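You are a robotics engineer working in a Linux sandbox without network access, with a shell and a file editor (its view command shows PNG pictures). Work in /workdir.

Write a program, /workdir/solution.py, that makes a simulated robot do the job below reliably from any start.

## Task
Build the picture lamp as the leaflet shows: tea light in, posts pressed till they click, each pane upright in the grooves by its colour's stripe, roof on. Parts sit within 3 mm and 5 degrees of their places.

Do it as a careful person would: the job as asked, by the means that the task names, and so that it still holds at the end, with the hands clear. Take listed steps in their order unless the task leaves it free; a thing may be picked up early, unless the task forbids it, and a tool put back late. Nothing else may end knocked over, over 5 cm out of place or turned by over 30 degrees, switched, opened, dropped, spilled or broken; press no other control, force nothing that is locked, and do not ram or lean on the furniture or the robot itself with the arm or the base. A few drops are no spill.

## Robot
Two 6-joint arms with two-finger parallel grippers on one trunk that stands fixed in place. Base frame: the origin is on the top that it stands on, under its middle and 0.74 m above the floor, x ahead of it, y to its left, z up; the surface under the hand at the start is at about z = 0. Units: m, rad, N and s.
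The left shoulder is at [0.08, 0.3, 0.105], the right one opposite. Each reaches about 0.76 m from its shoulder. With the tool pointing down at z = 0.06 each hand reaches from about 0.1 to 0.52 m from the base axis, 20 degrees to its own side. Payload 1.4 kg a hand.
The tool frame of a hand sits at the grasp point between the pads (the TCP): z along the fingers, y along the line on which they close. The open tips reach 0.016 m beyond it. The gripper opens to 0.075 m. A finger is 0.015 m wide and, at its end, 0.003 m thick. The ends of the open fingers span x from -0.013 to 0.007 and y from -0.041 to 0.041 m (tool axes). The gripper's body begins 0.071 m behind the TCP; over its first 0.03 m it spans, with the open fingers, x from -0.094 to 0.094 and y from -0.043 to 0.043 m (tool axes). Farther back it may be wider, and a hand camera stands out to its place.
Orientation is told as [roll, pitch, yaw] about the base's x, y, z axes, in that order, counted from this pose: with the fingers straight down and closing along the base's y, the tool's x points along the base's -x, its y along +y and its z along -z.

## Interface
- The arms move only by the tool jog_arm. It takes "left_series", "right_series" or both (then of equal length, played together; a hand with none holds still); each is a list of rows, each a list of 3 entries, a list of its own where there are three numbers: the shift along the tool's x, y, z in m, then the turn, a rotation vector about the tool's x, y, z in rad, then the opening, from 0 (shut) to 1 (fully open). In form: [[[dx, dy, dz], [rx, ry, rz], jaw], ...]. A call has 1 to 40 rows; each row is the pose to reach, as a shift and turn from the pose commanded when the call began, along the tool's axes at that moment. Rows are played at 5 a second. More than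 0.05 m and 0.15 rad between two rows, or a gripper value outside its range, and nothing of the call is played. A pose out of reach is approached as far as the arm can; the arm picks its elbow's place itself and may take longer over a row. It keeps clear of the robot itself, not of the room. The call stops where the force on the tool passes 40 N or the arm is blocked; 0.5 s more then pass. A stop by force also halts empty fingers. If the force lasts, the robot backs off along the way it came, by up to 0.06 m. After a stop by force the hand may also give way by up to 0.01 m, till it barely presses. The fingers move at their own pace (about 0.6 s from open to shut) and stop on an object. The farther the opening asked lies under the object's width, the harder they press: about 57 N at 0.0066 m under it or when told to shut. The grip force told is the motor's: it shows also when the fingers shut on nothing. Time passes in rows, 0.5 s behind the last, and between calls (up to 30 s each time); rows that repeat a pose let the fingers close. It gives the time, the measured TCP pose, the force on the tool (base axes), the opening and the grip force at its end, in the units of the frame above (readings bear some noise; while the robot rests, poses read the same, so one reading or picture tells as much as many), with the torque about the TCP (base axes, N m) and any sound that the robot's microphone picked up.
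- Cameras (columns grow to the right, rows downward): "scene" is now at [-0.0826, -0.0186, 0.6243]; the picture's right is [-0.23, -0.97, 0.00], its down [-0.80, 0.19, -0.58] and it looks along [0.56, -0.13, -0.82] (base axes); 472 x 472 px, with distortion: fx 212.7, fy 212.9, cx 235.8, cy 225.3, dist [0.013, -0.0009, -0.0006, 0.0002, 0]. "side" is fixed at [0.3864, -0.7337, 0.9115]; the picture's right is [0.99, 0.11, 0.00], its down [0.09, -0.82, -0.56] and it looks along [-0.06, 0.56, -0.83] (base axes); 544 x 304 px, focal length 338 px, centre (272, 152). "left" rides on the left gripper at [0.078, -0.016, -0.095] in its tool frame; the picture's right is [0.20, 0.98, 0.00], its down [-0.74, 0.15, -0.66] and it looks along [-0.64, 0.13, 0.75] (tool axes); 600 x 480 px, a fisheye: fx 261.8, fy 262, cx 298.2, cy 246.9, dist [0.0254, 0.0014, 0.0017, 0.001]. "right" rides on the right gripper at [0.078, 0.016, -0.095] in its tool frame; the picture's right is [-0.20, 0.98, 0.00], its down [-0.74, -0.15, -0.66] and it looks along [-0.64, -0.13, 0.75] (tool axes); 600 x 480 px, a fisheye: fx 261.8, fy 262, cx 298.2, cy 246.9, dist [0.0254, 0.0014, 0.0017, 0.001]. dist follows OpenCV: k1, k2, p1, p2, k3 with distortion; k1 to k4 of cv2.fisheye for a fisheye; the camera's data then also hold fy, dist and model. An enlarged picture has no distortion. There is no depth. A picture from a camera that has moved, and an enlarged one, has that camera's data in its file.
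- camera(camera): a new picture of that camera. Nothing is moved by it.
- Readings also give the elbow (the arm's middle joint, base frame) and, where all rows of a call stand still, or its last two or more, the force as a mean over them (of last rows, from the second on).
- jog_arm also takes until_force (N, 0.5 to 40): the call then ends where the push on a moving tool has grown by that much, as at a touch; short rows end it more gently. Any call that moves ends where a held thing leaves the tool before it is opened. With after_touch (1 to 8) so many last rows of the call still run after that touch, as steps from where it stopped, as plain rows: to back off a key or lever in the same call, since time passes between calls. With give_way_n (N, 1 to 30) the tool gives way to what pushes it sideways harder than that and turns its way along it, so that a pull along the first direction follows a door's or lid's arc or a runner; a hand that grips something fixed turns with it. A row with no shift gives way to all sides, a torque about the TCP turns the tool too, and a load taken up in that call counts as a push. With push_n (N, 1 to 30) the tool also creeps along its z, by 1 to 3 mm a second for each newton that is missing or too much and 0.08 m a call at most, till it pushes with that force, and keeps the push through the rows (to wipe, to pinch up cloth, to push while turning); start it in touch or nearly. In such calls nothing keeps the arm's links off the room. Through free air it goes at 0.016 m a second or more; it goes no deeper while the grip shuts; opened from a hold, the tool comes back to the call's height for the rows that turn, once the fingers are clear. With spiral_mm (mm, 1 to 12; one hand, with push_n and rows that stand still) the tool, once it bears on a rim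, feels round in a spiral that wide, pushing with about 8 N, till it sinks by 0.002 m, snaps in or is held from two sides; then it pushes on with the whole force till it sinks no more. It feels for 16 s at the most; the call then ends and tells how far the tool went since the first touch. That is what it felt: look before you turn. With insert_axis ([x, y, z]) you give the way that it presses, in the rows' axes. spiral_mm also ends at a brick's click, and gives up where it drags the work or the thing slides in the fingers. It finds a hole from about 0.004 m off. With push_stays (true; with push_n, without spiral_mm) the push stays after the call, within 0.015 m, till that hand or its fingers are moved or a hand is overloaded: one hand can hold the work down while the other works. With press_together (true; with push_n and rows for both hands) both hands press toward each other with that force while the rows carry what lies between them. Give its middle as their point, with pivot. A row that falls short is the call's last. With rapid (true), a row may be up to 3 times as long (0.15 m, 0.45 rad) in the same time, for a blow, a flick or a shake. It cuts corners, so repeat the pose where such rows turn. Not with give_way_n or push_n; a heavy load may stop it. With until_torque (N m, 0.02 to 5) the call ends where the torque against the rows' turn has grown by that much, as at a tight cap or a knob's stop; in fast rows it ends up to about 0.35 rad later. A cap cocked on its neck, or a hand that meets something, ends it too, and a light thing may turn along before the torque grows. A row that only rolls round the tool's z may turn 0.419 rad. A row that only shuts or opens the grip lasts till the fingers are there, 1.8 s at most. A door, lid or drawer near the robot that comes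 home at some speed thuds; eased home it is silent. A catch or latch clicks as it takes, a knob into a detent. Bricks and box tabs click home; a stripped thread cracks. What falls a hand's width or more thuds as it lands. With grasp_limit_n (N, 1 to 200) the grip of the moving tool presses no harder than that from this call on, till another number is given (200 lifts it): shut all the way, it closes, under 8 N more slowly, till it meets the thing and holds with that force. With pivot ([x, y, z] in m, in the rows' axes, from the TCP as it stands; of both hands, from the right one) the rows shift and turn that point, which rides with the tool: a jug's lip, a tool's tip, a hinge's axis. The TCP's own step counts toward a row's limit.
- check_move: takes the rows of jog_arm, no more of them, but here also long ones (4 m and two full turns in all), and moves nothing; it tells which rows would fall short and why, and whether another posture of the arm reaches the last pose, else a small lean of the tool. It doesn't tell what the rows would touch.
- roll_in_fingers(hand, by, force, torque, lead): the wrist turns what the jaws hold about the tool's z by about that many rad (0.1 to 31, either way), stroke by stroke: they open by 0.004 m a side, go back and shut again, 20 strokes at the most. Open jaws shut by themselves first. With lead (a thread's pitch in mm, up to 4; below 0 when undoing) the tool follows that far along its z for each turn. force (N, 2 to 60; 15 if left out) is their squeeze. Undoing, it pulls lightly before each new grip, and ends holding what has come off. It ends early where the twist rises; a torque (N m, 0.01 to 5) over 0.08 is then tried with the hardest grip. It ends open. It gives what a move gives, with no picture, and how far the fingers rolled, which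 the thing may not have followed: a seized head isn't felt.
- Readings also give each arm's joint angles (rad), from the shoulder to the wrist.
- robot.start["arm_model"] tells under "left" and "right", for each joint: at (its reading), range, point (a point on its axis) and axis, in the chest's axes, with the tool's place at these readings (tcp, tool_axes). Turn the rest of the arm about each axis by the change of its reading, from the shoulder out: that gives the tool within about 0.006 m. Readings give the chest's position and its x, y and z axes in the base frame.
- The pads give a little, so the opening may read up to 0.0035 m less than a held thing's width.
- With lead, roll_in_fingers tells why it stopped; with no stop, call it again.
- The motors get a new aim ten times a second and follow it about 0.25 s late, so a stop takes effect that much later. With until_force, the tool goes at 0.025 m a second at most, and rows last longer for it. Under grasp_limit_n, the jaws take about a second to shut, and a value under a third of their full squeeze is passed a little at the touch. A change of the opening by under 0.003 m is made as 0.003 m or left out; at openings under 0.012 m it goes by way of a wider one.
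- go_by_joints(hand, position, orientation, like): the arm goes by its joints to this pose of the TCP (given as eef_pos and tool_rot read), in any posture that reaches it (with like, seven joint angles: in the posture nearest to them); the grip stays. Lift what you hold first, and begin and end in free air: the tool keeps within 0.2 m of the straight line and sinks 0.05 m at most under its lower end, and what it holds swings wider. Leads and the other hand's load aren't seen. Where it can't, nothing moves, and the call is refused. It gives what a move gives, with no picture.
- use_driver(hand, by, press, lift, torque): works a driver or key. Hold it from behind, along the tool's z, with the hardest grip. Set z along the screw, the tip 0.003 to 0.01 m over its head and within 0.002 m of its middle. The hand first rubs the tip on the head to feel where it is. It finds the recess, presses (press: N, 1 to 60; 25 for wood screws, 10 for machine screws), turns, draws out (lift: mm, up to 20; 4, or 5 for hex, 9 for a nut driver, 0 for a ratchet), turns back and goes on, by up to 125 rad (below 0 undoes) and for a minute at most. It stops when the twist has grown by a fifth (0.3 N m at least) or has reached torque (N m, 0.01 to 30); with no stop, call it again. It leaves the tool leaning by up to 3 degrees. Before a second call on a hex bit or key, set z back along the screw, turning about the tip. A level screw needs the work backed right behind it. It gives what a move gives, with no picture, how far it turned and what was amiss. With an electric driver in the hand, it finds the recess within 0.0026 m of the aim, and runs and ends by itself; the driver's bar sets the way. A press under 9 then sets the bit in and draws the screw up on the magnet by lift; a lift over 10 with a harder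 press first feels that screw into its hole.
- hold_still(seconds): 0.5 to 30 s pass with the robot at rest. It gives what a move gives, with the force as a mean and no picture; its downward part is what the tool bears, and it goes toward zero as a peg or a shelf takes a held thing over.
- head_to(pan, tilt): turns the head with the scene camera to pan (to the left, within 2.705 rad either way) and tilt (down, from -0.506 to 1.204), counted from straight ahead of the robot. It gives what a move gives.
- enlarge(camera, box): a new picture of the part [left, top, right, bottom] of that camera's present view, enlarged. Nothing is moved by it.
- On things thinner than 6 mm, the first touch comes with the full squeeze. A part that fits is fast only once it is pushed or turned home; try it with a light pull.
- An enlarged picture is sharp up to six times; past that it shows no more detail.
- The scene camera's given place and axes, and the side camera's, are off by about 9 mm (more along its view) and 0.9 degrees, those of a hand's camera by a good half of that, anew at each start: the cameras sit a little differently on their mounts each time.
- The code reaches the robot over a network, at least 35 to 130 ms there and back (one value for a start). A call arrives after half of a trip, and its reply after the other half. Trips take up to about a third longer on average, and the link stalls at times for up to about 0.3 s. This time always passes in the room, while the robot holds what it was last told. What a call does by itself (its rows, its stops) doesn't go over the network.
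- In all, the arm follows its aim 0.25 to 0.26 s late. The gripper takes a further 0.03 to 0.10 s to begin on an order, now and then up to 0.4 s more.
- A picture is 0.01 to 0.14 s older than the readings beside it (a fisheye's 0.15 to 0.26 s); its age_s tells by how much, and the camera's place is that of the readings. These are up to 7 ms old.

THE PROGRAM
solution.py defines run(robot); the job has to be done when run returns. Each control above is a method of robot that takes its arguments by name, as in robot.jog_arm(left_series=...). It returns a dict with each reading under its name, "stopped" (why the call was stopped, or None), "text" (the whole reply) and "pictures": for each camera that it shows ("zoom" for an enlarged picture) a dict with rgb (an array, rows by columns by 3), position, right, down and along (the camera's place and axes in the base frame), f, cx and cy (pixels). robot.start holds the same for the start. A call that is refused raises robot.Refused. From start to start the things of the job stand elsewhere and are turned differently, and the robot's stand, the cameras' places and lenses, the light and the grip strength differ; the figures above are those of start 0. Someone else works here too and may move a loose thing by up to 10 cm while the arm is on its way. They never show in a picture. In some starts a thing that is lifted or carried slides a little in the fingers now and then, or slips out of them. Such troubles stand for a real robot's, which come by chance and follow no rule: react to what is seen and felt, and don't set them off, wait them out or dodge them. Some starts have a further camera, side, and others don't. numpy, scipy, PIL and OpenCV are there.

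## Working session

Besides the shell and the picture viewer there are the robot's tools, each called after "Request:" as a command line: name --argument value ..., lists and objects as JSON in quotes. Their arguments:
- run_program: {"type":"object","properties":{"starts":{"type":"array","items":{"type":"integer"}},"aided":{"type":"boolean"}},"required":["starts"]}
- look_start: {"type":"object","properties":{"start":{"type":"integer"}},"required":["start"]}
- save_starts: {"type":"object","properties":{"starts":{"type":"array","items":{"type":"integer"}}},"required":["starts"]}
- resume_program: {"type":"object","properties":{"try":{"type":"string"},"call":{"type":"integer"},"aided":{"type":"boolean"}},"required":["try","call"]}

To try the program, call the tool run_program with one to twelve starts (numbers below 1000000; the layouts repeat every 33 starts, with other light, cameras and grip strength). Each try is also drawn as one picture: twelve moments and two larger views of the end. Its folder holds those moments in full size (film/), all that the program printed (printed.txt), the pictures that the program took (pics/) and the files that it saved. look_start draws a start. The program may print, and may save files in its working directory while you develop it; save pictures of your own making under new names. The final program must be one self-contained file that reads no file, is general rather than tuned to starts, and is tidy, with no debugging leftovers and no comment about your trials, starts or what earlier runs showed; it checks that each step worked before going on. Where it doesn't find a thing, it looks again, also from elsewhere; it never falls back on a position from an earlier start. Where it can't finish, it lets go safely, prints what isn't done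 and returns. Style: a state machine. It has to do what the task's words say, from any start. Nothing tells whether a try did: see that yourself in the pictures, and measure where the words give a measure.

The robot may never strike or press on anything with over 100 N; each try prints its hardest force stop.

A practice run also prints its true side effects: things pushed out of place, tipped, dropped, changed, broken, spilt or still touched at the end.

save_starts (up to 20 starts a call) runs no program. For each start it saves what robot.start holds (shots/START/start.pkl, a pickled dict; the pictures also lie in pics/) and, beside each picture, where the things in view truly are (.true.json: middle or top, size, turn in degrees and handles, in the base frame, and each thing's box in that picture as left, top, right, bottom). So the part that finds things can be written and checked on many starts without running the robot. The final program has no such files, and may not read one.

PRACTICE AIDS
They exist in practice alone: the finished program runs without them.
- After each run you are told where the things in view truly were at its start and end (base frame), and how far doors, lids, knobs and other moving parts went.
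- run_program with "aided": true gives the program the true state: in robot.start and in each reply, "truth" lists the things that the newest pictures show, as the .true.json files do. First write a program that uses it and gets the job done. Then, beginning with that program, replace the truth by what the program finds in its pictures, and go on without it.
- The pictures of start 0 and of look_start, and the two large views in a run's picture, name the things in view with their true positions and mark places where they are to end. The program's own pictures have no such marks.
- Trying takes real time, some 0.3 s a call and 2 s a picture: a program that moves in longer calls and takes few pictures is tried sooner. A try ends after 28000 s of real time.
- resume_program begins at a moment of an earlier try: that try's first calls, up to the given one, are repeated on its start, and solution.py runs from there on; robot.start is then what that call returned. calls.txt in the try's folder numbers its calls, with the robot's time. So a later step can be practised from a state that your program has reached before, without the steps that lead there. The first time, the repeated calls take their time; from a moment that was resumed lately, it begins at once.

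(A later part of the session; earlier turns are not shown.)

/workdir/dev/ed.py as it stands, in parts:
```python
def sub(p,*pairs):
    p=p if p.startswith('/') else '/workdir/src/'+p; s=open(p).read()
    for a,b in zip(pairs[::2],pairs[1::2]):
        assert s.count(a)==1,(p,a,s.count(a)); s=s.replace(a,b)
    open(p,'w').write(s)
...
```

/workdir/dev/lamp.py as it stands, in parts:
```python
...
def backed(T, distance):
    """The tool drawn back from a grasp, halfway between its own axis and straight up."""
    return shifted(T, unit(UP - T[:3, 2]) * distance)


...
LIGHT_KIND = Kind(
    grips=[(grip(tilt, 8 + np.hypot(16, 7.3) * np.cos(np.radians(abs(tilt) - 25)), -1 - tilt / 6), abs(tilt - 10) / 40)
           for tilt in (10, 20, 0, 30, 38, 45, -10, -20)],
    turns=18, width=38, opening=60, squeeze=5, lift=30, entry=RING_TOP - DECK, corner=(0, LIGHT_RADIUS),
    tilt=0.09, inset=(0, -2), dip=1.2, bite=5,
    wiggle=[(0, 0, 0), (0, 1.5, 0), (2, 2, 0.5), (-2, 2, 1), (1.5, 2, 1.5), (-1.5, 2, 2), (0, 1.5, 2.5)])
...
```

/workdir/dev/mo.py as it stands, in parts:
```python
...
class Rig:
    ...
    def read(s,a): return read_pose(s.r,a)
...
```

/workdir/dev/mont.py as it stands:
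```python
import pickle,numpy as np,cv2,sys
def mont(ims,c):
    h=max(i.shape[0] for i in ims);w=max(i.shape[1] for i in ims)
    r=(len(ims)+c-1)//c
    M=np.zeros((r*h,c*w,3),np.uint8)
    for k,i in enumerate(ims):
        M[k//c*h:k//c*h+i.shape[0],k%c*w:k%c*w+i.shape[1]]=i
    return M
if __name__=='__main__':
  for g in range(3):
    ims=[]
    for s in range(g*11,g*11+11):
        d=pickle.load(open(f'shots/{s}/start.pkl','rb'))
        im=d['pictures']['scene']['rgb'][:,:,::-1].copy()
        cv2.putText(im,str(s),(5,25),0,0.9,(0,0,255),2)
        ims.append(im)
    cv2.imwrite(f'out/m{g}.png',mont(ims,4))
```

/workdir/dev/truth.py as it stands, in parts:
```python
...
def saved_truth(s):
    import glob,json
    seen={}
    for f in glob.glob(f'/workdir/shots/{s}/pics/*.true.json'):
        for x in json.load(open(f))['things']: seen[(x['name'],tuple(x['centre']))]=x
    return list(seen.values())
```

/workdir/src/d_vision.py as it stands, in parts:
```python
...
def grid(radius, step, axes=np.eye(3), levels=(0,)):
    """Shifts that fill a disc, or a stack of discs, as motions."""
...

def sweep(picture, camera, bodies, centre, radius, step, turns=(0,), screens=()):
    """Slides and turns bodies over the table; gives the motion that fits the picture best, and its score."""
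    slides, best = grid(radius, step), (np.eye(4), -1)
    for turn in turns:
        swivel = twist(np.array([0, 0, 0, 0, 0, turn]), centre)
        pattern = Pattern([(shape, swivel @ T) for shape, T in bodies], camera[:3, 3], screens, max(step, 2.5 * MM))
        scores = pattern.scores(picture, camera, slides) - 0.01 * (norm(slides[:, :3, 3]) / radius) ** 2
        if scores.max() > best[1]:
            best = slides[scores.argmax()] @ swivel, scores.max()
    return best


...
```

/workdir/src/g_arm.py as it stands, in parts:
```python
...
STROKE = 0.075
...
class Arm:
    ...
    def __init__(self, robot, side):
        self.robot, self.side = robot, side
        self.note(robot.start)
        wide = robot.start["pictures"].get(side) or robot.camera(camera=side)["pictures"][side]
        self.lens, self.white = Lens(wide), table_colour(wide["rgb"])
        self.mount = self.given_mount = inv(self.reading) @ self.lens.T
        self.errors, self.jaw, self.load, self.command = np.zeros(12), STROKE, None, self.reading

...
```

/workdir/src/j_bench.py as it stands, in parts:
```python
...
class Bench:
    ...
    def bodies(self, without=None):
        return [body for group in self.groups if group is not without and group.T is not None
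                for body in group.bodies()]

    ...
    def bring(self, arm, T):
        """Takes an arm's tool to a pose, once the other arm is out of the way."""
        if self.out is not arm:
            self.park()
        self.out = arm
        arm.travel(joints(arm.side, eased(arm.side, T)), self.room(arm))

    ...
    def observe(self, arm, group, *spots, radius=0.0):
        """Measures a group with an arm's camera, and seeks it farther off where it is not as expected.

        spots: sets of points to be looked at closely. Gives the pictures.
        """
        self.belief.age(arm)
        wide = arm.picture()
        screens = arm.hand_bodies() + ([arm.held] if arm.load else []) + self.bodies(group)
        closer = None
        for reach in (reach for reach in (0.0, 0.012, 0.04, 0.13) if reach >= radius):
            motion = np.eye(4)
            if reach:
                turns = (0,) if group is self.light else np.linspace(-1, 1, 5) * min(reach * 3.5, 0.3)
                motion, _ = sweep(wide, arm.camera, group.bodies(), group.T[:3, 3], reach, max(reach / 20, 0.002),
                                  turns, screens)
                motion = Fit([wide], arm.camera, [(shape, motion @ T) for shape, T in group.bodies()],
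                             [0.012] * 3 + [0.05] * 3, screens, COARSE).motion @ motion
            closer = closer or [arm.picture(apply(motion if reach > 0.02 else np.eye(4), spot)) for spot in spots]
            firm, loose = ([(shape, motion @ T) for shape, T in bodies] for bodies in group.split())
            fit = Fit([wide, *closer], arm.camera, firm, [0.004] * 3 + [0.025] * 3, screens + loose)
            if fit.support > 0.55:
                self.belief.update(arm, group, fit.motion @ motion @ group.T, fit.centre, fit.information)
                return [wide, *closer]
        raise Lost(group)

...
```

```bash
cd /workdir && cat src/l_job.py; for f in aid hook fits raw truth vis ed build plan_all; do echo "##### $f"; cat dev/$f.py; done
```

```text
# ---------------------------------------------------------------- the job

SOCKETS = [pose(R @ np.array([SOCKET, SOCKET, DECK - PEG]) * MM) for R in QUARTERS]
GROOVES = [pose(R @ np.array([SOCKET, 0, DECK]) * MM, R @ QUARTERS[1]) for R in QUARTERS]


class Job:
    """The state machine. Each state does one thing, checks it, and gives the next state."""

    def __init__(self, robot):
        self.bench, self.stages, self.plan = Bench(robot), [], None
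        self.home, self.goal_turn, self.tries, self.failures = None, 0.0, 0, collections.Counter()

    # -------- states: getting ready

    def prepare(self):
        for arm in self.bench.arms:
            arm.calibrate()
            yaw = arm.posture[0]
            arm.sweep([arm.posture, np.array([yaw, -0.25, 1.75, 1.45, 0, 0]),
                       np.array([yaw / 2, -0.6, 1.75, 1.1, 0, 0]), PARK])
        return self.survey

    def list_steps(self, stripes):
        bench = self.bench
        self.home = bench.lamp.T
        self.stages = [
            [Step("tea light", LIGHT_KIND, TEA_LIGHT, pose(UP * DECK * MM), bench.light)],
            [Step(f"post {k + 1}", POST_KIND, POST, seat, bench.posts) for k, seat in enumerate(SOCKETS)],
            [Step(f"{PANE_COLOURS[colour]} pane", PANE_KIND, PANES[colour], seat, bench.panes)
             for colour, seat in zip(stripes, GROOVES)],
            [Step("roof", ROOF_KIND, ROOF, pose(UP * (DECK - PEG + POST_LENGTH - ROOF_SEAT) * MM), bench.roof)]]

    def undone(self, stage):
        return [step for step in stage if step.name not in self.bench.lamp.parts]

    def choose(self):
        stage = next((stage for stage in self.stages if self.undone(stage)), None)
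        if stage is None:
            return self.finish
        steps, lamp, planner = self.undone(stage), self.bench.lamp.T, Planner(self.bench, self.failures)
        if stage[0].kind is PANE_KIND:
            pairs = [self.undone(stage[k::2]) for k in (0, 1)]
            self.goal_turn, steps = planner.arrange(self.stages[1], pairs, heading(inv(self.home) @ lamp))
            if self.goal_turn:
                self.plan = planner.turning(self.stages[1], 0, self.goal_turn)
                return self.turn_lamp
        self.plan, self.tries = max((planner.plan(step, lamp) for step in steps), key=self.urgency), 0
        if self.plan.cost == np.inf:
            raise Setback(f"no arm can bring the {steps[0].name} to its place")
        return self.reach

    def urgency(self, plan):
        """Far seats come first, since parts in the near ones would hide them."""
        if plan.arm is None:
            return -np.inf
        return norm((self.bench.lamp.T @ plan.seat)[:3, 3] - SHOULDER[plan.arm.side])

    # -------- states: taking a part

    def close_in(self, arm, group, goal, spot):
        """Brings the open hand to just short of a grasp, given in a group's frame; gives the last pictures."""
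        self.bench.bring(arm, backed(group.T @ goal, 0.09))
        self.bench.observe(arm, group, radius=0.04)
        arm.go(eased(arm.side, backed(group.T @ goal, 0.04)))
        return self.bench.observe(arm, group, apply(group.T, spot))

    def take_hold(self, arm, group, goal, kind):
        arm.go(backed(group.T @ goal, 0.02), group.T @ goal, speed=0.012)
        if norm(gap(group.T @ goal, arm.tool)[:3]) > 1.2 * MM:
            arm.go(group.T @ goal, rest=1)
        arm.set_jaw(0, grasp_limit_n=kind.squeeze)
        if not holds(arm, kind):
            raise Setback("the fingers have missed the part")

    def reach(self):
        plan, bench = self.plan, self.bench
        arm, source, kind = plan.arm, plan.step.source, plan.step.kind
        part = plan.step.stock()[plan.name]
        arm.jaw = kind.opening * MM
        pictures = self.close_in(arm, source, part @ plan.turn @ plan.grip, apply(part, plan.step.shape.box * 1.1))
        if plan.name is not None:
            part, support = bench.measure_part(arm, pictures, source, plan.name, [0.001, 0.001, 0.0005] + [0.03] * 3)
            source.parts[plan.name] = plan.step.shape, part
        return self.grasp

    def grasp(self):
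        plan = self.plan
        arm, source, kind = plan.arm, plan.step.source, plan.step.kind
        part = plan.step.stock()[plan.name] @ plan.turn
        self.take_hold(arm, source, part @ plan.grip, kind)
        self.bench.observe(arm, source)
        arm.grasped = inv(arm.tool) @ source.T @ part
        arm.load = plan.step.shape, arm.grasped
        if plan.name is None:
            source.T = None
        else:
            del source.parts[plan.name]
            self.bench.belief.doubt(source, 0.002, 0.02)
        T = arm.tool
        arm.go(shifted(T, UP * 0.02), eased(arm.side, shifted(T, UP * kind.lift * MM)), speed=0.015)
        return self.carry

    # -------- states: setting a part

    def tool_for(self, height, place=(0, 0), tilt=0.0):
        """The tool's pose that holds the part so over its seat."""
        return self.bench.lamp.T @ self.plan.poised(height, place, tilt) @ inv(self.plan.arm.load[1])

    def offset(self):
        """Where the part's leading corner is from where it belongs, in mm along the seat's axes."""
        plan = self.plan
        return (apply(inv(self.bench.lamp.T @ plan.seat) @ plan.arm.held[1], plan.corner) - plan.corner) / MM

    def watch(self, radius=0.0):
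        """Looks at the lamp and the held part, and gives the offset."""
        plan, bench = self.plan, self.bench
        spot = apply(plan.arm.held[1], plan.corner + corners([-0.022, -0.022, -0.01], [0.022, 0.022, 0.03]))
        bench.measure_load(plan.arm, bench.observe(plan.arm, bench.lamp, spot, radius=radius))
        return self.offset()

    def sink(self, height, place, tilt, extra):
        """Lowers the part to a height or till it rests; gives the extra way that the joints' friction called for."""
        for _ in range(4):
            self.plan.arm.press([self.tool_for(height - extra, place, tilt)] * 2)
            above = self.offset()[2] - height
            if above < 0.7 or self.plan.arm.force[2] > 6:
                break
            extra += min(above, 1.2)
        return extra

    def carry(self):
        arm, kind = self.plan.arm, self.plan.step.kind
        self.bench.bring(arm, self.tool_for(kind.entry + 40, kind.inset, kind.tilt))
        self.watch(radius=0.04)
        return self.line_up

    def line_up(self):
        plan, kind = self.plan, self.plan.step.kind
        for attempt, height in enumerate((9, 3, 2, 2)):
            plan.arm.go(self.tool_for(kind.entry + height, kind.inset, kind.tilt), speed=0.015)
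            if norm((self.watch() - plan.point(kind.inset) / MM)[:2]) < 1.8 and attempt > 0:
                break
        return self.enter

    def enter(self):
        arm, kind = self.plan.arm, self.plan.step.kind
        low, deep, last = kind.entry - kind.dip, kind.entry - kind.bite, np.array(kind.wiggle[-1])
        extra = self.sink(low, kind.inset, kind.tilt, 0.3)
        self.watch()
        arm.press([self.tool_for(low - extra - more, place, kind.tilt) for *place, more in kind.wiggle])
        extra = self.sink(low - last[2], last[:2], kind.tilt, extra)
        self.watch()
        arm.press([self.tool_for(deep - extra + (low - last[2] - deep) * share, last[:2] * share, kind.tilt * share)
                   for share in (0.85, 0.7, 0.5, 0.3, 0.1, 0)])
        self.sink(deep, (0, 0), 0, extra)
        return self.lower if self.watch()[2] < deep + 0.45 * kind.bite else self.withdraw

    def withdraw(self):
        arm, kind = self.plan.arm, self.plan.step.kind
        self.tries += 1
        arm.press([arm.tool] + [shifted(arm.tool, UP * rise * MM) for rise in np.linspace(4, kind.bite + 8, 4)])
        if self.tries > 4:
            raise Setback(f"the {self.plan.step.name} does not go in")
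        self.watch()
        return self.line_up

    def lower(self):
        arm, kind = self.plan.arm, self.plan.step.kind
        height = kind.entry - kind.bite
        while height > 0:
            start, height = height, max(height - 30, 0)
            arm.press([self.tool_for(at) for at in np.linspace(start, height, 7)[1:]] + [self.tool_for(height)])
            if self.watch()[2] > height + 5:
                raise Setback(f"the {self.plan.step.name} sticks")
        return self.press_home if kind is POST_KIND else self.set_down

    def press_home(self):
        arm = self.plan.arm
        for force in range(0, 36, 4):
            reply = arm.push((self.bench.lamp.T @ self.plan.seat)[:3, 3], force, 4)
            self.watch()
            if reply.get("heard") or reply["stopped"]:
                break
        arm.press([self.tool_for(0)] * 3)
        self.watch()
        if not reply.get("heard"):
            raise Setback(f"the {self.plan.step.name} does not click")
        return self.release

    def set_down(self):
        self.sink(0, (0, 0), 0, 1)
        self.watch()
        return self.release

    def let_go(self, arm, kind):
        arm.load = None
        arm.set_jaw(kind.opening * MM, grasp_limit_n=200)
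        T = arm.tool
        arm.go(*(eased(arm.side, backed(T, distance)) for distance in (0.03, 0.06)), speed=0.02)
        self.bench.belief.doubt(self.bench.lamp, 0.002, 0.02)

    def release(self):
        self.let_go(self.plan.arm, self.plan.step.kind)
        self.bench.lamp.parts[self.plan.step.name] = self.plan.step.shape, self.plan.seat
        return self.inspect

    def inspect(self):
        plan, bench = self.plan, self.bench
        pictures = bench.observe(plan.arm, bench.lamp, apply(bench.lamp.T @ plan.seat, plan.step.shape.box * 1.1))
        T, support = bench.measure_part(plan.arm, pictures, bench.lamp, plan.step.name, [0.003] * 3 + [0.04] * 3)
        trace('inspect', plan.step.name, support, _six(gap(plan.seat, T)))
        return self.choose

    def turn_lamp(self):
        plan, lamp = self.plan, self.bench.lamp
        arm, goal = plan.arm, plan.seat @ plan.grip
        arm.jaw = POST_KIND.opening * MM
        self.close_in(arm, lamp, goal, apply(plan.seat, POST.box * 1.1))
        self.take_hold(arm, lamp, goal, POST_KIND)
        held = inv(lamp.T) @ arm.tool
        way = [turned(lamp.T, angle) for angle in np.linspace(0, self.goal_turn, 12)]
        arm.follow([T @ held for T in way], speed=0.008, touching=True)
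        lamp.T = levelled(arm.tool @ inv(held))
        self.let_go(arm, POST_KIND)
        self.bench.observe(arm, lamp, radius=0.012)
        return self.choose

    def finish(self):
        self.bench.park()


def holds(arm, kind):
    return -3.6 < arm.opening / MM - kind.width < 2.5 and arm.opening > 0.8 * MM


def run(robot):
    state = Job(robot).prepare
    while state:
        state = state()
##### aid
exec(open('/workdir/dev/truth.py').read())
def _fill(self,st):
    g,others=truth_groups(saved_truth(st%33)); b=self.bench
    b.others=others+([(LEAFLET,g['leaflet'])] if 'leaflet' in g else [])
    stripes=[BLUE,GREEN,YELLOW,RED]
    b.lamp.shape=base_shape(stripes)
    for grp,n in zip(b.groups,'lamp light posts panes roof'.split()): grp.T=g[n]
    b.posts.parts={k:(POST,pose([x*MM,0,SLOT_FLOOR*MM])) for k,x in enumerate(POST_SLOTS)}
    b.panes.parts={c:(PANES[c],pose([0,y*MM,SLOT_FLOOR*MM])) for c,y in zip([BLUE,YELLOW,RED,GREEN],PANE_SLOTS)}
    self.list_steps(stripes)
def _survey(self):
    import os
    _fill(self,int(os.getcwd().split('start')[-1].split('_')[0]))
    return self.choose
Job.survey=_survey
##### hook
# ---- development only: traces
import os as _os, pickle as _pickle, time as _time
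np.set_printoptions(precision=1,suppress=True,linewidth=200)
_os.makedirs('fits',exist_ok=True)
_log=open('trace.txt','w',buffering=1); _S=dict(n=0,pic=0,time=0,call=0,truth=None,tag='')
def trace(*a): print('%5.0f c%03d'%(_S['time'],_S['call']),*a,file=_log)
def _six(g): return '[%5.1f %5.1f %5.1f | %4.1f %4.1f %4.1f]'%(*(g[:3]*1000),*np.degrees(g[3:]))
class _Robot:
    def __init__(s,r): s._r=r; s.start=r.start; s.Refused=r.Refused; _S['truth']=r.start.get('truth')
    def __getattr__(s,name):
        f=getattr(s._r,name)
        def g(**k):
            r=f(**k); _S['call']+=1; _S['time']=r.get('time_s',_S['time'])
            if r.get('truth'): _S['truth']=r['truth']
            if name=='jog_arm':
                side=[a for a in SIDES if a+'_series' in k][0]
                o={a:b for a,b in k.items() if 'series' not in a}
                ex={a:b for a,b in r.items() if not a.startswith(('left_','right_','chest','head','time_s','pictures','text','truth')) and b is not None}
                ex={a:str(b)[:60] for a,b in ex.items() if not a.startswith('stopped in') and 'joints allow' not in a}
                if o or ex: trace('   jog',side,len(k[side+'_series']),o,'F',r[side+'_force'],'open',r[side+'_opening'],ex)
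            return r
        return g
_Picture=Picture; _os.makedirs('raw',exist_ok=True)
class Picture(_Picture):
    def __init__(s,data,white):
        super().__init__(data,white); _S['pic']+=1; s.number=_S['pic']
        _pickle.dump(({**data,'rgb':cv2.imencode('.jpg',data['rgb'][:,:,::-1],[cv2.IMWRITE_JPEG_QUALITY,97,cv2.IMWRITE_JPEG_SAMPLING_FACTOR,cv2.IMWRITE_JPEG_SAMPLING_FACTOR_444])[1]},white),open('raw/%03d.pkl'%s.number,'wb'))
_Fit=Fit
class Fit(_Fit):
    def __init__(s,pictures,camera,bodies,spread,screens=(),*a,**k):
        super().__init__(pictures,camera,bodies,spread,screens,*a,**k)
        _S['n']+=1; p=pictures[0]
        trace('   fit',_S['n'],'sup %.2f/%d'%(s.support,s.count),_six(gap(pose(apply(inv(s.motion),s.centre)),s.motion@pose(apply(inv(s.motion),s.centre)))),'sd',np.sqrt(np.diag(np.linalg.inv(s.information+np.eye(6))))[:3]*1000,np.round(s.shares,2).tolist() if len(bodies)>1 else '')
        ims=[]
        for p in pictures:
            im=(np.clip(p.rgb/1.3,0,1)**0.6*255).astype('u1')[:,:,::-1].copy()
            e=Edges([(sh,s.motion@T) for sh,T in bodies],camera[:3,3],screens)
            for q,o in zip(np.clip(p.pixels(apply(inv(camera),e.points)),-1e4,1e4),e.outline): cv2.circle(im,(int(q[0]*16),int(q[1]*16)),9 if p.model is None else 3,(255,0,255) if o else (255,255,0),-1,cv2.LINE_AA,4)
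            cv2.putText(im,'%d c%d %.2f'%(_S['n'],_S['call'],s.support),(4,14),0,0.5,(0,0,255),1)
            ims.append(np.pad(im,((0,600-len(im)),(0,0),(0,0))))
        cv2.imwrite('fits/%03d.jpg'%_S['n'],np.hstack(ims),[cv2.IMWRITE_JPEG_QUALITY,85])
        names={id(v):n for n,v in globals().items() if isinstance(v,Shape)}
        names.update({id(v):f'PANES[{c}]' for c,v in PANES.items()}); names.update({id(v):f'FINGERS[{c}]' for c,v in FINGERS.items()})
        nm=lambda bs:[(names.get(id(sh),'BASE'),T) for sh,T in bs]
        _pickle.dump(dict(call=_S['call'],camera=camera,bodies=nm(bodies),screens=nm(screens),spread=spread,a=a,k=k,motion=s.motion,pics=[p.number for p in pictures],truth=_S['truth']),open('fits/%03d.pkl'%_S['n'],'wb'))
_upd=Belief.update
def _update(s,arm,group,*a):
    seen=inv(arm.tool)@a[0]; q=joints(arm.side,arm.reading)
    m=_upd(s,arm,group,*a); trace('   kf',arm.side,group.name,'chi %.1f'%m,'off',np.degrees(arm.errors[:6]),'slop',_six(arm.errors[6:]),'at',group.T[:2,3]*1000,'%.1f'%np.degrees(heading(group.T)))
    _pickle.dump((arm.side,group.name,q,seen,a[1:],arm.load is not None),_looks); _looks.flush()
    return m
_looks=open('looks.pkl','wb')
Belief.update=_update

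class _Pk(_pickle.Pickler):
    def persistent_id(s,o):
        if isinstance(o,_Robot): return 'robot'
        if isinstance(o,(Shape,Kind)):
            for n,v in globals().items():
                if v is o: return n
            for c,v in PANES.items():
                if v is o: return 'PANES[%d]'%c
class _Un(_pickle.Unpickler):
    def persistent_load(s,n): return _S['robot'] if n=='robot' else eval(n)
    def find_class(s,m,n): return globals()[n] if n in ('Job','Bench','Arm','Group','Belief','Step','Plan','Shape','Lens','Picture','Head') else super().find_class(m,n)
import sys as _sys, types as _types
def _wrap(name):
    f=getattr(Job,name)
    def g(s,*a,**k):
        try:
            _sys.modules.setdefault(Job.__module__,_types.ModuleType('m')).__dict__.update({n:v for n,v in globals().items() if isinstance(v,type)})
            os_=_os.makedirs('cp',exist_ok=True); f_=open('cp/%04d_%s.pkl'%(_S['call'],name),'wb'); _Pk(f_).dump((s,name,_S['call'])); f_.close()
        except Exception as e: trace('no checkpoint',repr(e))
        p=s.plan
        trace('==',name,*([p.step.name,p.arm.side,'tilt %.0f'%np.degrees(lean_of(p.grip@pose(R=DOWN))),'z %.0f'%(p.grip[2,3]*1000),'cost %.2f'%p.cost] if name=='reach' else []))
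        return f(s,*a,**k)
    setattr(Job,name,g)
for _n in 'prepare survey choose reach grasp carry line_up enter withdraw lower press_home set_down release inspect turn_lamp finish recover give_up review put_back'.split():
    if hasattr(Job,_n): _wrap(_n)
_watch=Job.watch
def _w(s,*a,**k):
    r=_watch(s,*a,**k); arm=s.plan.arm; g=gap(np.eye(4),inv(s.bench.lamp.T@s.plan.seat)@arm.held[1]); R=(s.bench.lamp.T@s.plan.seat)[:3,:3].T
    trace('watch',r,'rot',np.degrees(g[3:]),'F',R@arm.force,'lag',R@gap(arm.reading,arm.command)[:3]*1000,'inhand',_six(gap(inv(s.plan.grip),arm.load[1])),'open %.1f'%(arm.opening*1000))
    return r
Job.watch=_w
_run=run
def run(robot):
    t=_time.process_time(); _S['robot']=_Robot(robot)
    try:
        if robot.start.get('time_s',0)>0.5:
            job,name,_S['call']=_Un(open(open('/workdir/dev/resume.txt').read().strip(),'rb')).load()
            Job.__new__=lambda c,r: job; Job.__init__=lambda s,r: None; Job.prepare=lambda s: getattr(job,name)
        _run(_S['robot'])
    except Exception as e:
        import traceback; trace(traceback.format_exc()); print('DEV',repr(e))
    finally: trace('cpu',_time.process_time()-t)
##### fits
import sys,glob,cv2; sys.path.insert(0,'/workdir/dev')
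from mont import mont
run=sorted(glob.glob(f'/workdir/runs/{sys.argv[1]}*'))[-1]
ims=[]
for a in sys.argv[3:]:
    f=f'{run}/fits/{int(a):03d}.jpg' if a.isdigit() else glob.glob(f'{run}/pics/{int(a[1:]):03d}*.png')[0]
    ims.append(cv2.imread(f))
cv2.imwrite('/workdir/out/a.png',mont(ims,int(sys.argv[2])))
##### raw
import sys,glob,cv2,pickle,numpy as np; sys.path.insert(0,'/workdir/dev')
from mont import mont
# usage: raw.py RUN cols call... : zoom pictures (raw, brightened) taken at these calls
run=sorted(glob.glob(f'/workdir/runs/{sys.argv[1]}*'))[-1]
ims=[]
for a in sys.argv[3:]:
    for f in sorted(glob.glob(run+'/fits/*.pkl')):
        d=pickle.load(open(f,'rb'))
        if d['call']==int(a):
            data,white=pickle.load(open(run+'/raw/%03d.pkl'%d['pics'][-1],'rb'))
            im=cv2.imdecode(data['rgb'],1); im=(np.clip(im/white[::-1]/1.0,0,1)**0.55*255).astype('u1')
            cv2.putText(im,'c'+a,(4,14),0,0.5,(0,0,255),1); ims.append(im); break
cv2.imwrite('/workdir/out/a.png',mont(ims,int(sys.argv[2])))
##### truth
def truth_groups(things):
    d={}
    for x in things: d.setdefault(x['name'],[]).append(x)
    TT=lambda x: pose([*x['centre'][:2],0],rz(np.radians(x['yaw'])))
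    out={k:TT(d[n][0]) for k,n in dict(lamp='picture lamp base',light='electric tea light',posts='post holder',panes='pane holder',roof='picture lamp roof',leaflet='picture lamp leaflet').items() if n in d}
    others=[(block_shape(x['size'][0]*500,x['size'][1]*500,x['size'][2]*1000),TT(x)) for n,xs in d.items() for x in xs if n=='mug' or 'snake' in n]
    return out,others
def saved_truth(s):
    import glob,json
    seen={}
    for f in glob.glob(f'/workdir/shots/{s}/pics/*.true.json'):
        for x in json.load(open(f))['things']: seen[(x['name'],tuple(x['centre']))]=x
    return list(seen.values())
##### vis
import os; os.environ['OMP_NUM_THREADS']='1'; os.environ['OPENBLAS_NUM_THREADS']='1'
import sys,pickle,glob,time,json; sys.path.insert(0,'/workdir/dev')
from lamp import *
from mont import mont
np.set_printoptions(precision=4,suppress=True,linewidth=200)
def load(run): return pickle.load(open(sorted(glob.glob(f'/workdir/runs/{run}*'))[-1]+'/log.pkl','rb'))
def draw(pic,cam,bodies,screens=(),sc=1.0,crop=False,gamma=0.8,text=''):
    im=(np.clip(pic.rgb/1.3,0,1)**gamma*255).astype('u1')[:,:,::-1]
    im=cv2.resize(im,None,fx=sc,fy=sc,interpolation=cv2.INTER_CUBIC)
    if bodies:
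        e=Edges(bodies,cam[:3,3],screens)
        uv=(pic.pixels(apply(inv(cam),e.points))+0.5)*sc-0.5
        for p,o in zip(np.clip(uv,-1e4,1e4),e.outline): cv2.circle(im,(int(p[0]*16),int(p[1]*16)),10,(255,0,255) if o else (255,255,0),-1,cv2.LINE_AA,4)
        if crop and len(uv):
            lo=np.maximum(uv.min(0)-20,0).astype(int);hi=(uv.max(0)+20).astype(int); im=im[lo[1]:hi[1],lo[0]:hi[0]].copy()
    if text: cv2.putText(im,text,(4,14),0,0.45,(0,0,255),1)
    return im
def save(ims,c=3,name='a'): cv2.imwrite(f'/workdir/out/{name}.png',mont(ims,c))
def P(l): return Picture(l['pic'],table_colour(l['pic']['rgb']))
def planar(x,y,deg,z=0): return pose([x,y,z],rz(np.radians(deg)))
def moved(M,bodies): return [(s,M@T) for s,T in bodies]
##### ed
def sub(p,*pairs):
    p=p if p.startswith('/') else '/workdir/src/'+p; s=open(p).read()
    for a,b in zip(pairs[::2],pairs[1::2]):
        assert s.count(a)==1,(p,a,s.count(a)); s=s.replace(a,b)
    open(p,'w').write(s)
def between(p,a,b,new):
    p=p if p.startswith('/') else '/workdir/src/'+p; s=open(p).read()
    assert s.count(a)==1,(p,a,s.count(a)); i=s.index(a); j=s.index(b,i+1) if b else len(s)
    open(p,'w').write(s[:i]+new+s[j:])
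##### build
import glob,sys
src='\n\n'.join(open(f).read().rstrip()+'\n' for f in sorted(glob.glob('/workdir/src/*.py')))
open('/workdir/dev/lamp.py','w').write(src)
if len(sys.argv)>1:
    extra='' if sys.argv[1]=='final' else ''.join('\n\n'+open(f).read() for f in sys.argv[1:])
    open('/workdir/solution.py','w').write(src+extra)
##### plan_all
import sys,pickle,time; sys.path.insert(0,'/workdir/dev')
exec(open('/workdir/dev/lamp.py').read()); exec(open('/workdir/dev/aid.py').read())
class R:
    start=pickle.load(open('/workdir/shots/0/start.pkl','rb'))
for st in map(int,sys.argv[1:]) if sys.argv[1:] else range(33):
    job=Job(R); _fill(job,st); b=job.bench; out=[]; t=time.time()
    for _ in range(16):
        try: state=job.choose()
        except Setback as e: out.append('FAIL '+str(e)); break
        if state==job.finish: break
        if state==job.turn_lamp:
            p=job.plan; b.lamp.T=turned(b.lamp.T,job.goal_turn); b.out=p.arm
            out.append('TURN%+.0f(%s%.1f)'%(np.degrees(job.goal_turn),p.arm.side[0],p.cost)); continue
        p=job.plan; b.out=p.arm; b.lamp.parts[p.step.name]=(p.step.shape,p.seat)
        if p.name is None: p.step.source.T=None
        else: del p.step.source.parts[p.name]
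        out.append('%s:%s%.0f%s/%.1f'%(p.step.name[0].upper() if p.step.kind is not PANE_KIND else p.step.name[0],p.arm.side[0],np.degrees(lean_of(p.grip@pose(R=DOWN))),'z%.0f'%(p.grip[2,3]*1000) if p.step.kind is PANE_KIND and abs(p.grip[2,3]-.08)>.001 else '',p.cost))
    print('%2d'%st,*out,'%.0fs'%(time.time()-t),flush=True)
```

```bash
cd /workdir && sed -i "s#run=sorted(glob.glob(f'/workdir/runs/{sys.argv\[1\]}\*'))\[-1\]#run=sorted(glob.glob(f'/workdir/runs/{sys.argv[1]}') or glob.glob(f'/workdir/runs/{sys.argv[1]}*'))[-1]#" dev/fits.py dev/raw.py && grep -n "run=" dev/fits.py dev/raw.py && python3 - <<'E'
exec(open('/workdir/dev/ed.py').read())
sub('g_arm.py',"self.errors, self.jaw, self.load, self.command = np.zeros(12), STROKE, None, self.reading","self.errors, self.jaw, self.command = np.zeros(12), STROKE, self.reading\n        self.load = self.grasped = None")
E
python3 dev/build.py dev/aid.py dev/hook.py && cat runs/020_start2/trace.txt | cut -c1-200
```

```text
dev/fits.py:3:run=sorted(glob.glob(f'/workdir/runs/{sys.argv[1]}') or glob.glob(f'/workdir/runs/{sys.argv[1]}*'))[-1]
dev/raw.py:4:run=sorted(glob.glob(f'/workdir/runs/{sys.argv[1]}') or glob.glob(f'/workdir/runs/{sys.argv[1]}*'))[-1]
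    0 c000 == prepare
    0 c001    fit 1 sup 0.94/153 [  0.4   0.5   0.0 | -0.1 -0.0  0.1] sd [0.3 0.5 0.3] [0.95, 0.93]
    5 c003    fit 2 sup 0.93/162 [ -0.0  -0.4   1.6 | -0.0 -0.1 -0.0] sd [0.2 0.5 0.2] [0.87, 0.99]
   10 c004 == survey
   10 c004 == choose
   10 c004 == reach tea light left tilt 20 z 26 cost 1.58
   15 c006    fit 3 sup 0.80/120 [ -2.7  -2.3   7.0 |  0.4  1.9 -0.0] sd [0.2 0.2 0.9] 
   15 c006    fit 4 sup 0.81/120 [  0.0  -0.0   0.0 |  0.0  0.3 -0.0] sd [0.2 0.2 0.9] 
   15 c006    kf left tea light chi 2.9 off [ 0.1  0.   0.5 -2.5  0.2  0.2] slop [  0.2   0.0  -0.9 | -0.0 -0.1  0.0] at [134.8 272.2] 175.0
   18 c009    fit 5 sup 0.72/274 [  2.7  -1.7   8.5 |  1.3  1.2 -0.2] sd [0.1 0.1 0.3] 
   18 c009    kf left tea light chi 27.8 off [ 0.3  3.2 -1.1 -5.2  1.2  0.1] slop [ -0.4   0.4  -3.2 | -0.2  0.1  0.0] at [153.9 267.5] 175.2
   18 c009 == grasp
   23 c011    jog left 1 {'grasp_limit_n': 5} F [0.1, -0.6, -0.2] open 0.0371 {}
   25 c012 == carry
   31 c014    fit 6 sup 0.46/346 [ -0.4   2.8 -11.3 | -1.1 -2.9  0.5] sd [0.1 0.1 0.3] 
   31 c015    fit 7 sup 0.42/395 [  0.1   0.2  -0.1 | -0.2 -0.3  0.1] sd [0.1 0.1 0.3] 
   31 c015    fit 8 sup 0.48/349 [  1.7   2.1 -11.2 |  2.1 -2.5  4.5] sd [0.1 0.1 0.4] 
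   31 c015    fit 9 sup 0.45/401 [ -0.1   0.3  -1.0 |  0.7 -1.0 -0.1] sd [0.1 0.1 0.3] 
   31 c015 Traceback (most recent call last):
  File "solution.py", line 1658, in run
    _run(_S['robot'])
    ~~~~^^^^^^^^^^^^^
  File "solution.py", line 1546, in run
    state = state()
  File "solution.py", line 1641, in g
    return f(s,*a,**k)
  File "solution.py", line 1436, in carry
    self.watch(radius=0.04)
    ~~~~~~~~~~^^^^^^^^^^^^^
  File "solution.py", line 1647, in _w
    r=_watch(s,*a,**k); arm=s.plan.arm; g=gap(np.eye(4),inv(s.bench.lamp.T@s.plan.seat)@arm.held[1]); R=(s.bench.lamp.T@s.plan.seat)[:3,:3].T
  File "solution.py", line 1430, in watch
    bench.measure_load(plan.arm, bench.observe(plan.arm, bench.lamp, spot, radius=radius))
                                 ~~~~~~~~~~~~~^^^^^^^^^^^^^^^^^^^^^^^^^^^^^^^^^^^^^^^^^^^
  File "solution.py", line 1292, in observe
    raise Lost(group)
<run_path>.Lost: the base is not seen

   31 c015 cpu 2.702681471
```

```bash
cd /workdir && python3 dev/fits.py 020_start2 2 4 5 6 7 && python3 - <<'E'
import json,glob
exec(open('/workdir/dev/lamp.py').read()); exec(open('/workdir/dev/truth.py').read())
for x in saved_truth(2): print(x['name'],x['centre'],x['yaw'])
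E
```

```text
picture lamp base [0.394, 0.323, 0.013] 164.0
electric tea light [0.142, 0.273, 0.018] 175.0
red picture pane [0.326, 0.082, 0.054] -96.0
blue picture pane [0.245, 0.091, 0.054] -96.0
green picture pane [0.371, 0.077, 0.054] -96.0
yellow picture pane [0.287, 0.086, 0.054] -96.0
picture lamp roof [0.461, 0.645, 0.028] -67.0
corner post [0.319, 0.682, 0.06] -131.0
corner post [0.289, 0.648, 0.06] -131.0
corner post [0.26, 0.614, 0.06] -131.0
corner post [0.23, 0.58, 0.06] -131.0
snake plant [0.598, -0.282, 0.25] -74.0
picture lamp leaflet [0.645, 0.313, 0.133] -94.0
pane holder [0.307, 0.084, 0.012] -96.0
post holder [0.275, 0.631, 0.015] -131.0
```

View /workdir/out/a.png

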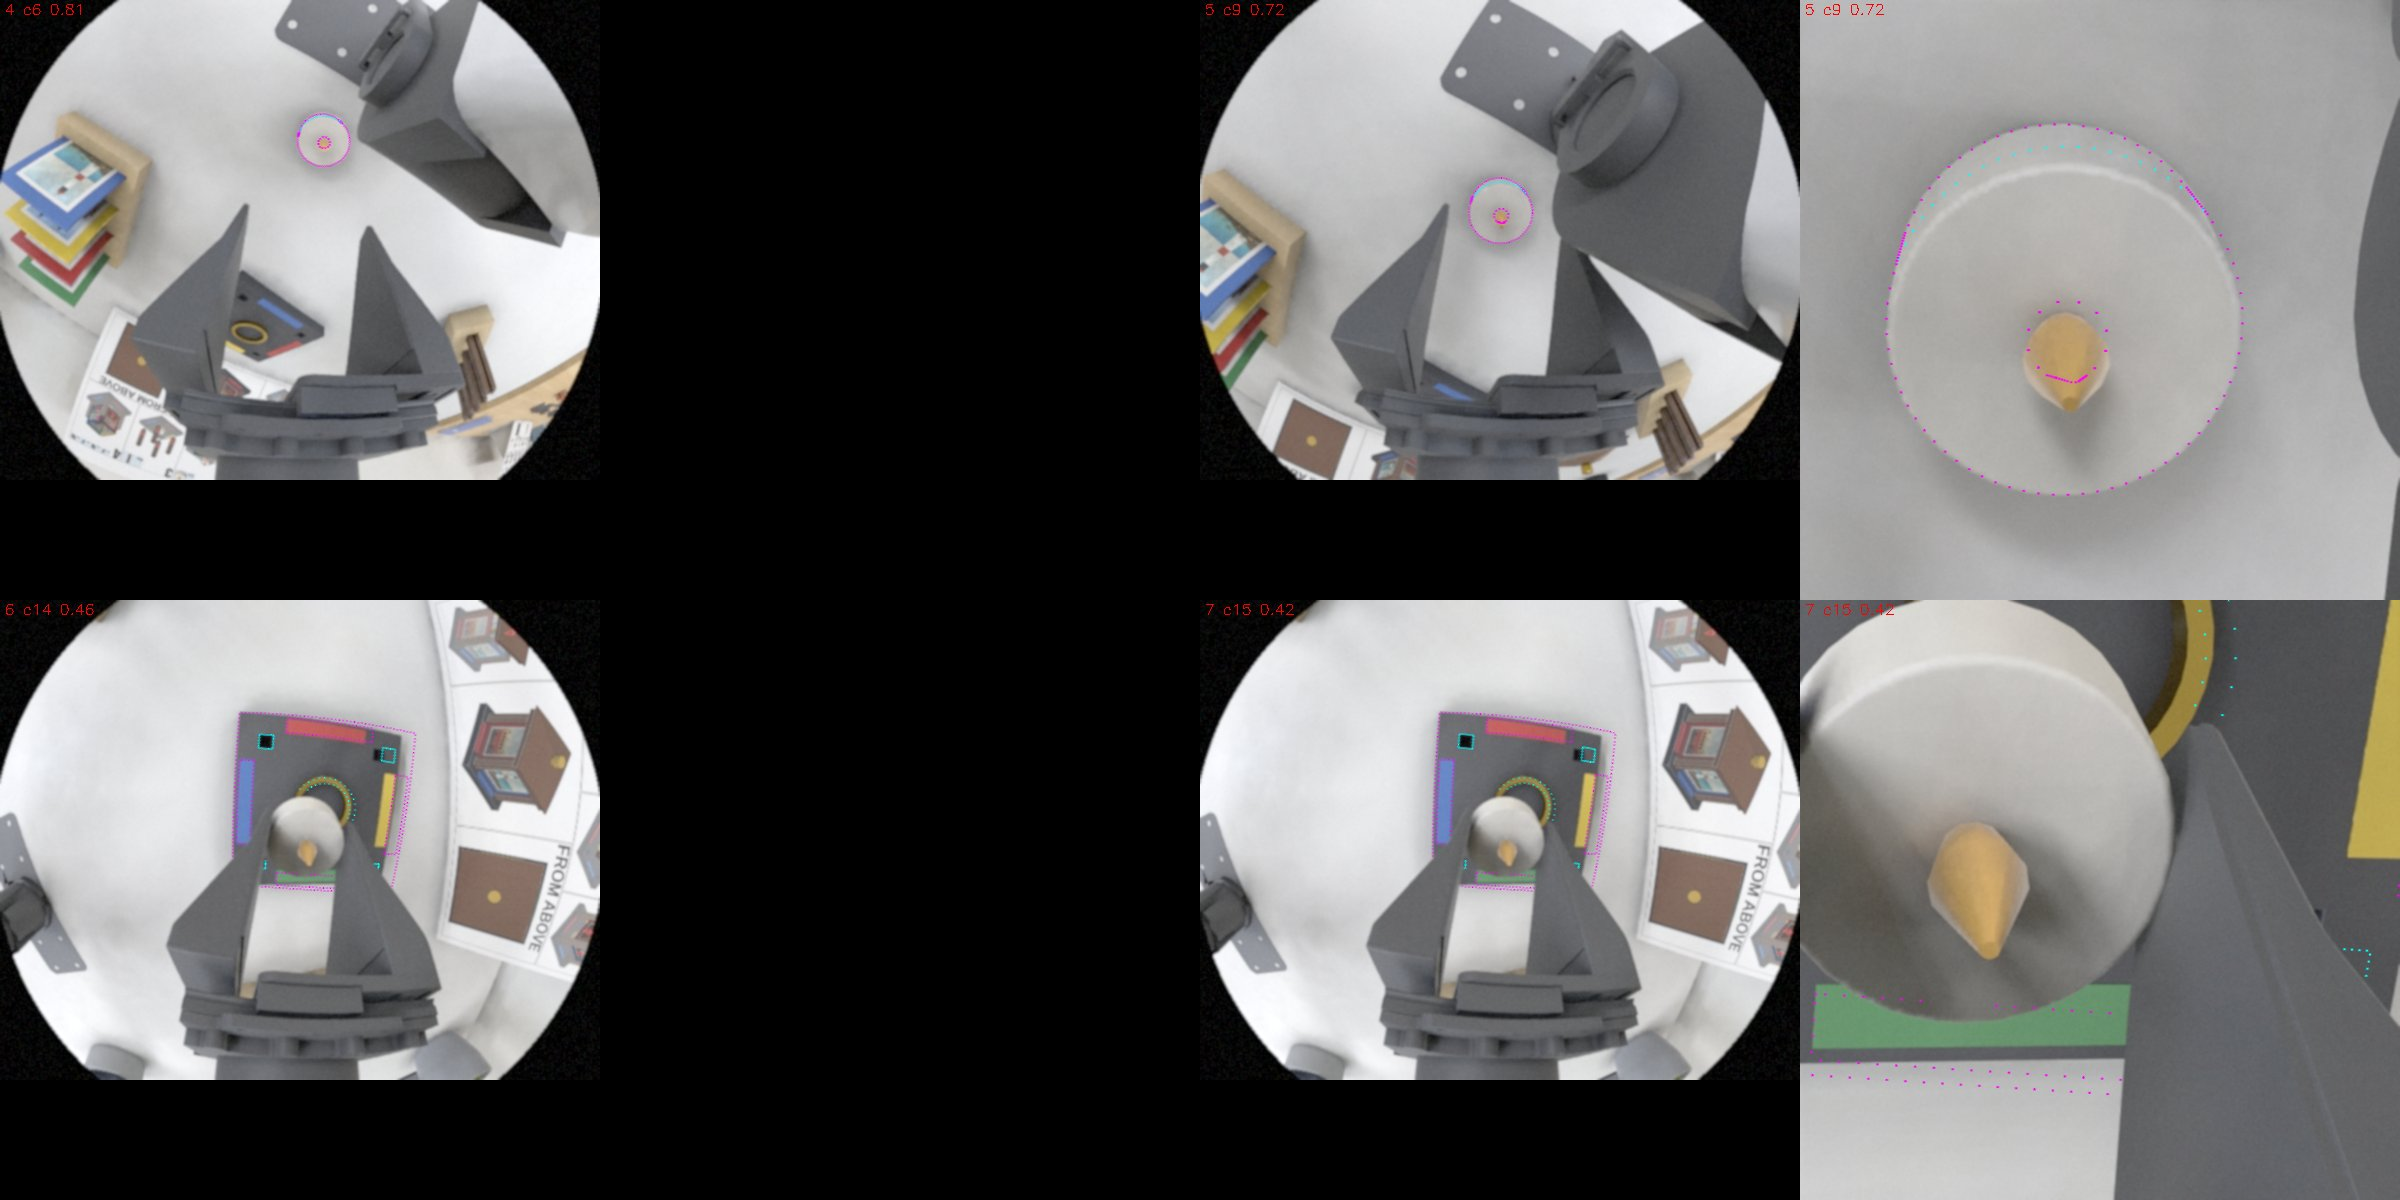

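```bash
cd /workdir && python3 - <<'E'
exec(open('/workdir/dev/ed.py').read())
sub('d_vision.py','''def sweep(picture, camera, bodies, centre, radius, step, turns=(0,), screens=()):''','''def sweep(picture, camera, bodies, centre, radius, step, turns=(0,), screens=(), levels=(0,)):''',
'''    slides, best = grid(radius, step), (np.eye(4), -1)''','''    slides, best = grid(radius, step, levels=levels), (np.eye(4), -1)''')
sub('j_bench.py','''                motion, _ = sweep(wide, arm.camera, group.bodies(), group.T[:3, 3], reach, max(reach / 20, 0.002),
                                  turns, screens)''','''                levels = np.arange(-2, 3) * min(reach / 4, 0.01) * (group is not self.light)
                motion, _ = sweep(wide, arm.camera, group.bodies(), group.T[:3, 3], reach, max(reach / 20, 0.002),
                                  turns, screens, np.unique(levels))''')
sub('l_job.py','''        return self.reach

    def urgency''','''        return self.sight_lamp if self.plan.step.kind is LIGHT_KIND else self.reach

    def urgency''',
'''    def reach(self):''','''    def sight_lamp(self):
        """The tea light is too small to tell how the hand lies, so the arm takes its bearings from the base first."""
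        plan, bench = self.plan, self.bench
        bench.bring(plan.arm, backed(bench.lamp.T @ plan.seat @ plan.grip, 0.09))
        bench.observe(plan.arm, bench.lamp, radius=0.04)
        return self.reach

    def reach(self):''')
sub('/workdir/dev/hook.py',"'prepare survey choose reach","'prepare survey choose sight_lamp reach")
E
python3 dev/build.py dev/aid.py dev/hook.py
```

```text
(no output)
```

Request:
run_program --starts '[26,2,16]' --aided true

```text
start 26: the program ran to its end; ended at 334 s after 309 calls; force stops 0; side effects: gr pane yellow is still touched; picture: runs/023_start26/film.png
truly, at the start (base frame, m): picture lamp base middle [0.197, 0.075, 0.013], turned 97.0 degrees; electric tea light middle [0.136, -0.048, 0.018], turned -45.0 degrees; red picture pane middle [0.382, -0.155, 0.054], turned -63.0 degrees; blue picture pane middle [0.309, -0.192, 0.054], turned -63.0 degrees; green picture pane middle [0.422, -0.135, 0.054], turned -63.0 degrees; yellow picture pane middle [0.347, -0.173, 0.054], turned -63.0 degrees; picture lamp roof middle [0.489, 0.113, 0.028], turned -19.0 degrees; corner post middle [0.346, 0.3, 0.06], turned -96.0 degrees; corner post middle [0.341, 0.255, 0.06], turned -96.0 degrees; corner post middle [0.336, 0.211, 0.06], turned -96.0 degrees; corner post middle [0.331, 0.166, 0.06], turned -96.0 degrees; post holder middle [0.339, 0.233, 0.015], turned -96.0 degrees; pane holder middle [0.364, -0.164, 0.012], turned -63.0 degrees; picture lamp leaflet middle [0.703, 0.087, 0.133], turned -89.0 degrees; snake plant middle [0.705, -0.578, 0.25], turned -71.0 degrees
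truly, at the end (base frame, m): picture lamp base middle [0.197, 0.075, 0.013], turned 97.0 degrees; electric tea light middle [0.196, 0.074, 0.037], turned -44.0 degrees; red picture pane middle [0.383, -0.154, 0.054], turned -63.0 degrees; blue picture pane middle [0.309, -0.192, 0.054], turned -63.0 degrees; green picture pane middle [0.422, -0.135, 0.054], turned -63.0 degrees; yellow picture pane middle [0.203, 0.027, 0.069], turned 7.0 degrees; picture lamp roof middle [0.489, 0.113, 0.028], turned -19.0 degrees; corner post middle [0.155, 0.022, 0.064], turned -173.0 degrees; corner post middle [0.25, 0.033, 0.064], turned -173.0 degrees; corner post middle [0.143, 0.117, 0.064], turned -83.0 degrees; corner post middle [0.238, 0.128, 0.064], turned -83.0 degrees; post holder middle [0.339, 0.233, 0.015], turned -96.0 degrees; pane holder middle [0.364, -0.164, 0.012], turned -63.0 degrees
DEV Setback('the part is not seen in the fingers')

start 2: the program ran to its end; ended at 66 s after 46 calls; force stops 0; side effects: none; picture: runs/023_start2/film.png
truly, at the start (base frame, m): picture lamp base middle [0.394, 0.323, 0.013], turned 164.0 degrees; electric tea light middle [0.142, 0.273, 0.018], turned 175.0 degrees; red picture pane middle [0.326, 0.082, 0.054], turned -96.0 degrees; blue picture pane middle [0.245, 0.091, 0.054], turned -96.0 degrees; green picture pane middle [0.371, 0.077, 0.054], turned -96.0 degrees; yellow picture pane middle [0.287, 0.086, 0.054], turned -96.0 degrees; picture lamp roof middle [0.461, 0.645, 0.028], turned -67.0 degrees; corner post middle [0.319, 0.682, 0.06], turned -131.0 degrees; corner post middle [0.289, 0.648, 0.06], turned -131.0 degrees; corner post middle [0.26, 0.614, 0.06], turned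 -131.0 degrees; corner post middle [0.23, 0.58, 0.06], turned -131.0 degrees; snake plant middle [0.598, -0.282, 0.25], turned -74.0 degrees; picture lamp leaflet middle [0.645, 0.313, 0.133], turned -94.0 degrees; pane holder middle [0.307, 0.084, 0.012], turned -96.0 degrees; post holder middle [0.275, 0.631, 0.015], turned -131.0 degrees
truly, at the end (base frame, m): picture lamp base middle [0.394, 0.323, 0.013], turned 164.0 degrees; electric tea light middle [0.394, 0.322, 0.037], turned 82.0 degrees; red picture pane middle [0.326, 0.082, 0.054], turned -96.0 degrees; blue picture pane middle [0.245, 0.091, 0.054], turned -96.0 degrees; green picture pane middle [0.371, 0.077, 0.054], turned -96.0 degrees; yellow picture pane middle [0.287, 0.086, 0.054], turned -96.0 degrees; picture lamp roof middle [0.461, 0.645, 0.028], turned -67.0 degrees; corner post middle [0.319, 0.682, 0.06], turned -131.0 degrees; corner post middle [0.289, 0.648, 0.06], turned -131.0 degrees; corner post middle [0.26, 0.614, 0.06], turned -131.0 degrees; corner post middle [0.23, 0.58, 0.06], turned -131.0 degrees; post holder middle [0.275, 0.631, 0.015], turned -131.0 degrees
DEV Setback('the left arm fell short: out of reach')

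start 16: the program ran to its end; ended at 46 s after 37 calls; force stops 0; side effects: gr candle is still touched; picture: runs/023_start16/film.png
truly, at the start (base frame, m): picture lamp base middle [0.252, -0.229, 0.013], turned -160.0 degrees; electric tea light middle [0.324, -0.403, 0.018], turned -40.0 degrees; red picture pane middle [0.344, -0.552, 0.054], turned -102.0 degrees; blue picture pane middle [0.264, -0.536, 0.054], turned -102.0 degrees; green picture pane middle [0.388, -0.562, 0.054], turned -102.0 degrees; yellow picture pane middle [0.305, -0.544, 0.054], turned -102.0 degrees; picture lamp roof middle [0.505, -0.001, 0.028], turned -79.0 degrees; corner post middle [0.276, 0.11, 0.06], turned -108.0 degrees; corner post middle [0.261, 0.068, 0.06], turned -108.0 degrees; corner post middle [0.247, 0.025, 0.06], turned -108.0 degrees; corner post middle [0.233, -0.018, 0.06], turned -108.0 degrees; picture lamp leaflet middle [0.644, -0.309, 0.133], turned -85.0 degrees; pane holder middle [0.325, -0.548, 0.012], turned -102.0 degrees; post holder middle [0.254, 0.046, 0.015], turned -108.0 degrees; mug middle [0.714, 0.378, 0.048], turned 53.0 degrees
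truly, at the end (base frame, m): picture lamp base middle [0.252, -0.229, 0.013], turned -160.0 degrees; electric tea light middle [0.252, -0.229, 0.039], turned -22.0 degrees; red picture pane middle [0.344, -0.552, 0.054], turned -102.0 degrees; blue picture pane middle [0.264, -0.536, 0.054], turned -102.0 degrees; green picture pane middle [0.388, -0.562, 0.054], turned -102.0 degrees; yellow picture pane middle [0.305, -0.544, 0.054], turned -102.0 degrees; picture lamp roof middle [0.505, -0.001, 0.028], turned -79.0 degrees; corner post middle [0.276, 0.11, 0.06], turned -108.0 degrees; corner post middle [0.261, 0.068, 0.06], turned -108.0 degrees; corner post middle [0.247, 0.025, 0.06], turned -108.0 degrees; corner post middle [0.233, -0.018, 0.06], turned -108.0 degrees; post holder middle [0.254, 0.046, 0.015], turned -108.0 degrees; pane holder middle [0.325, -0.548, 0.012], turned -102.0 degrees; picture lamp leaflet middle [0.644, -0.309, 0.133], turned -85.0 degrees
DEV Setback('the part is not seen in the fingers')
```

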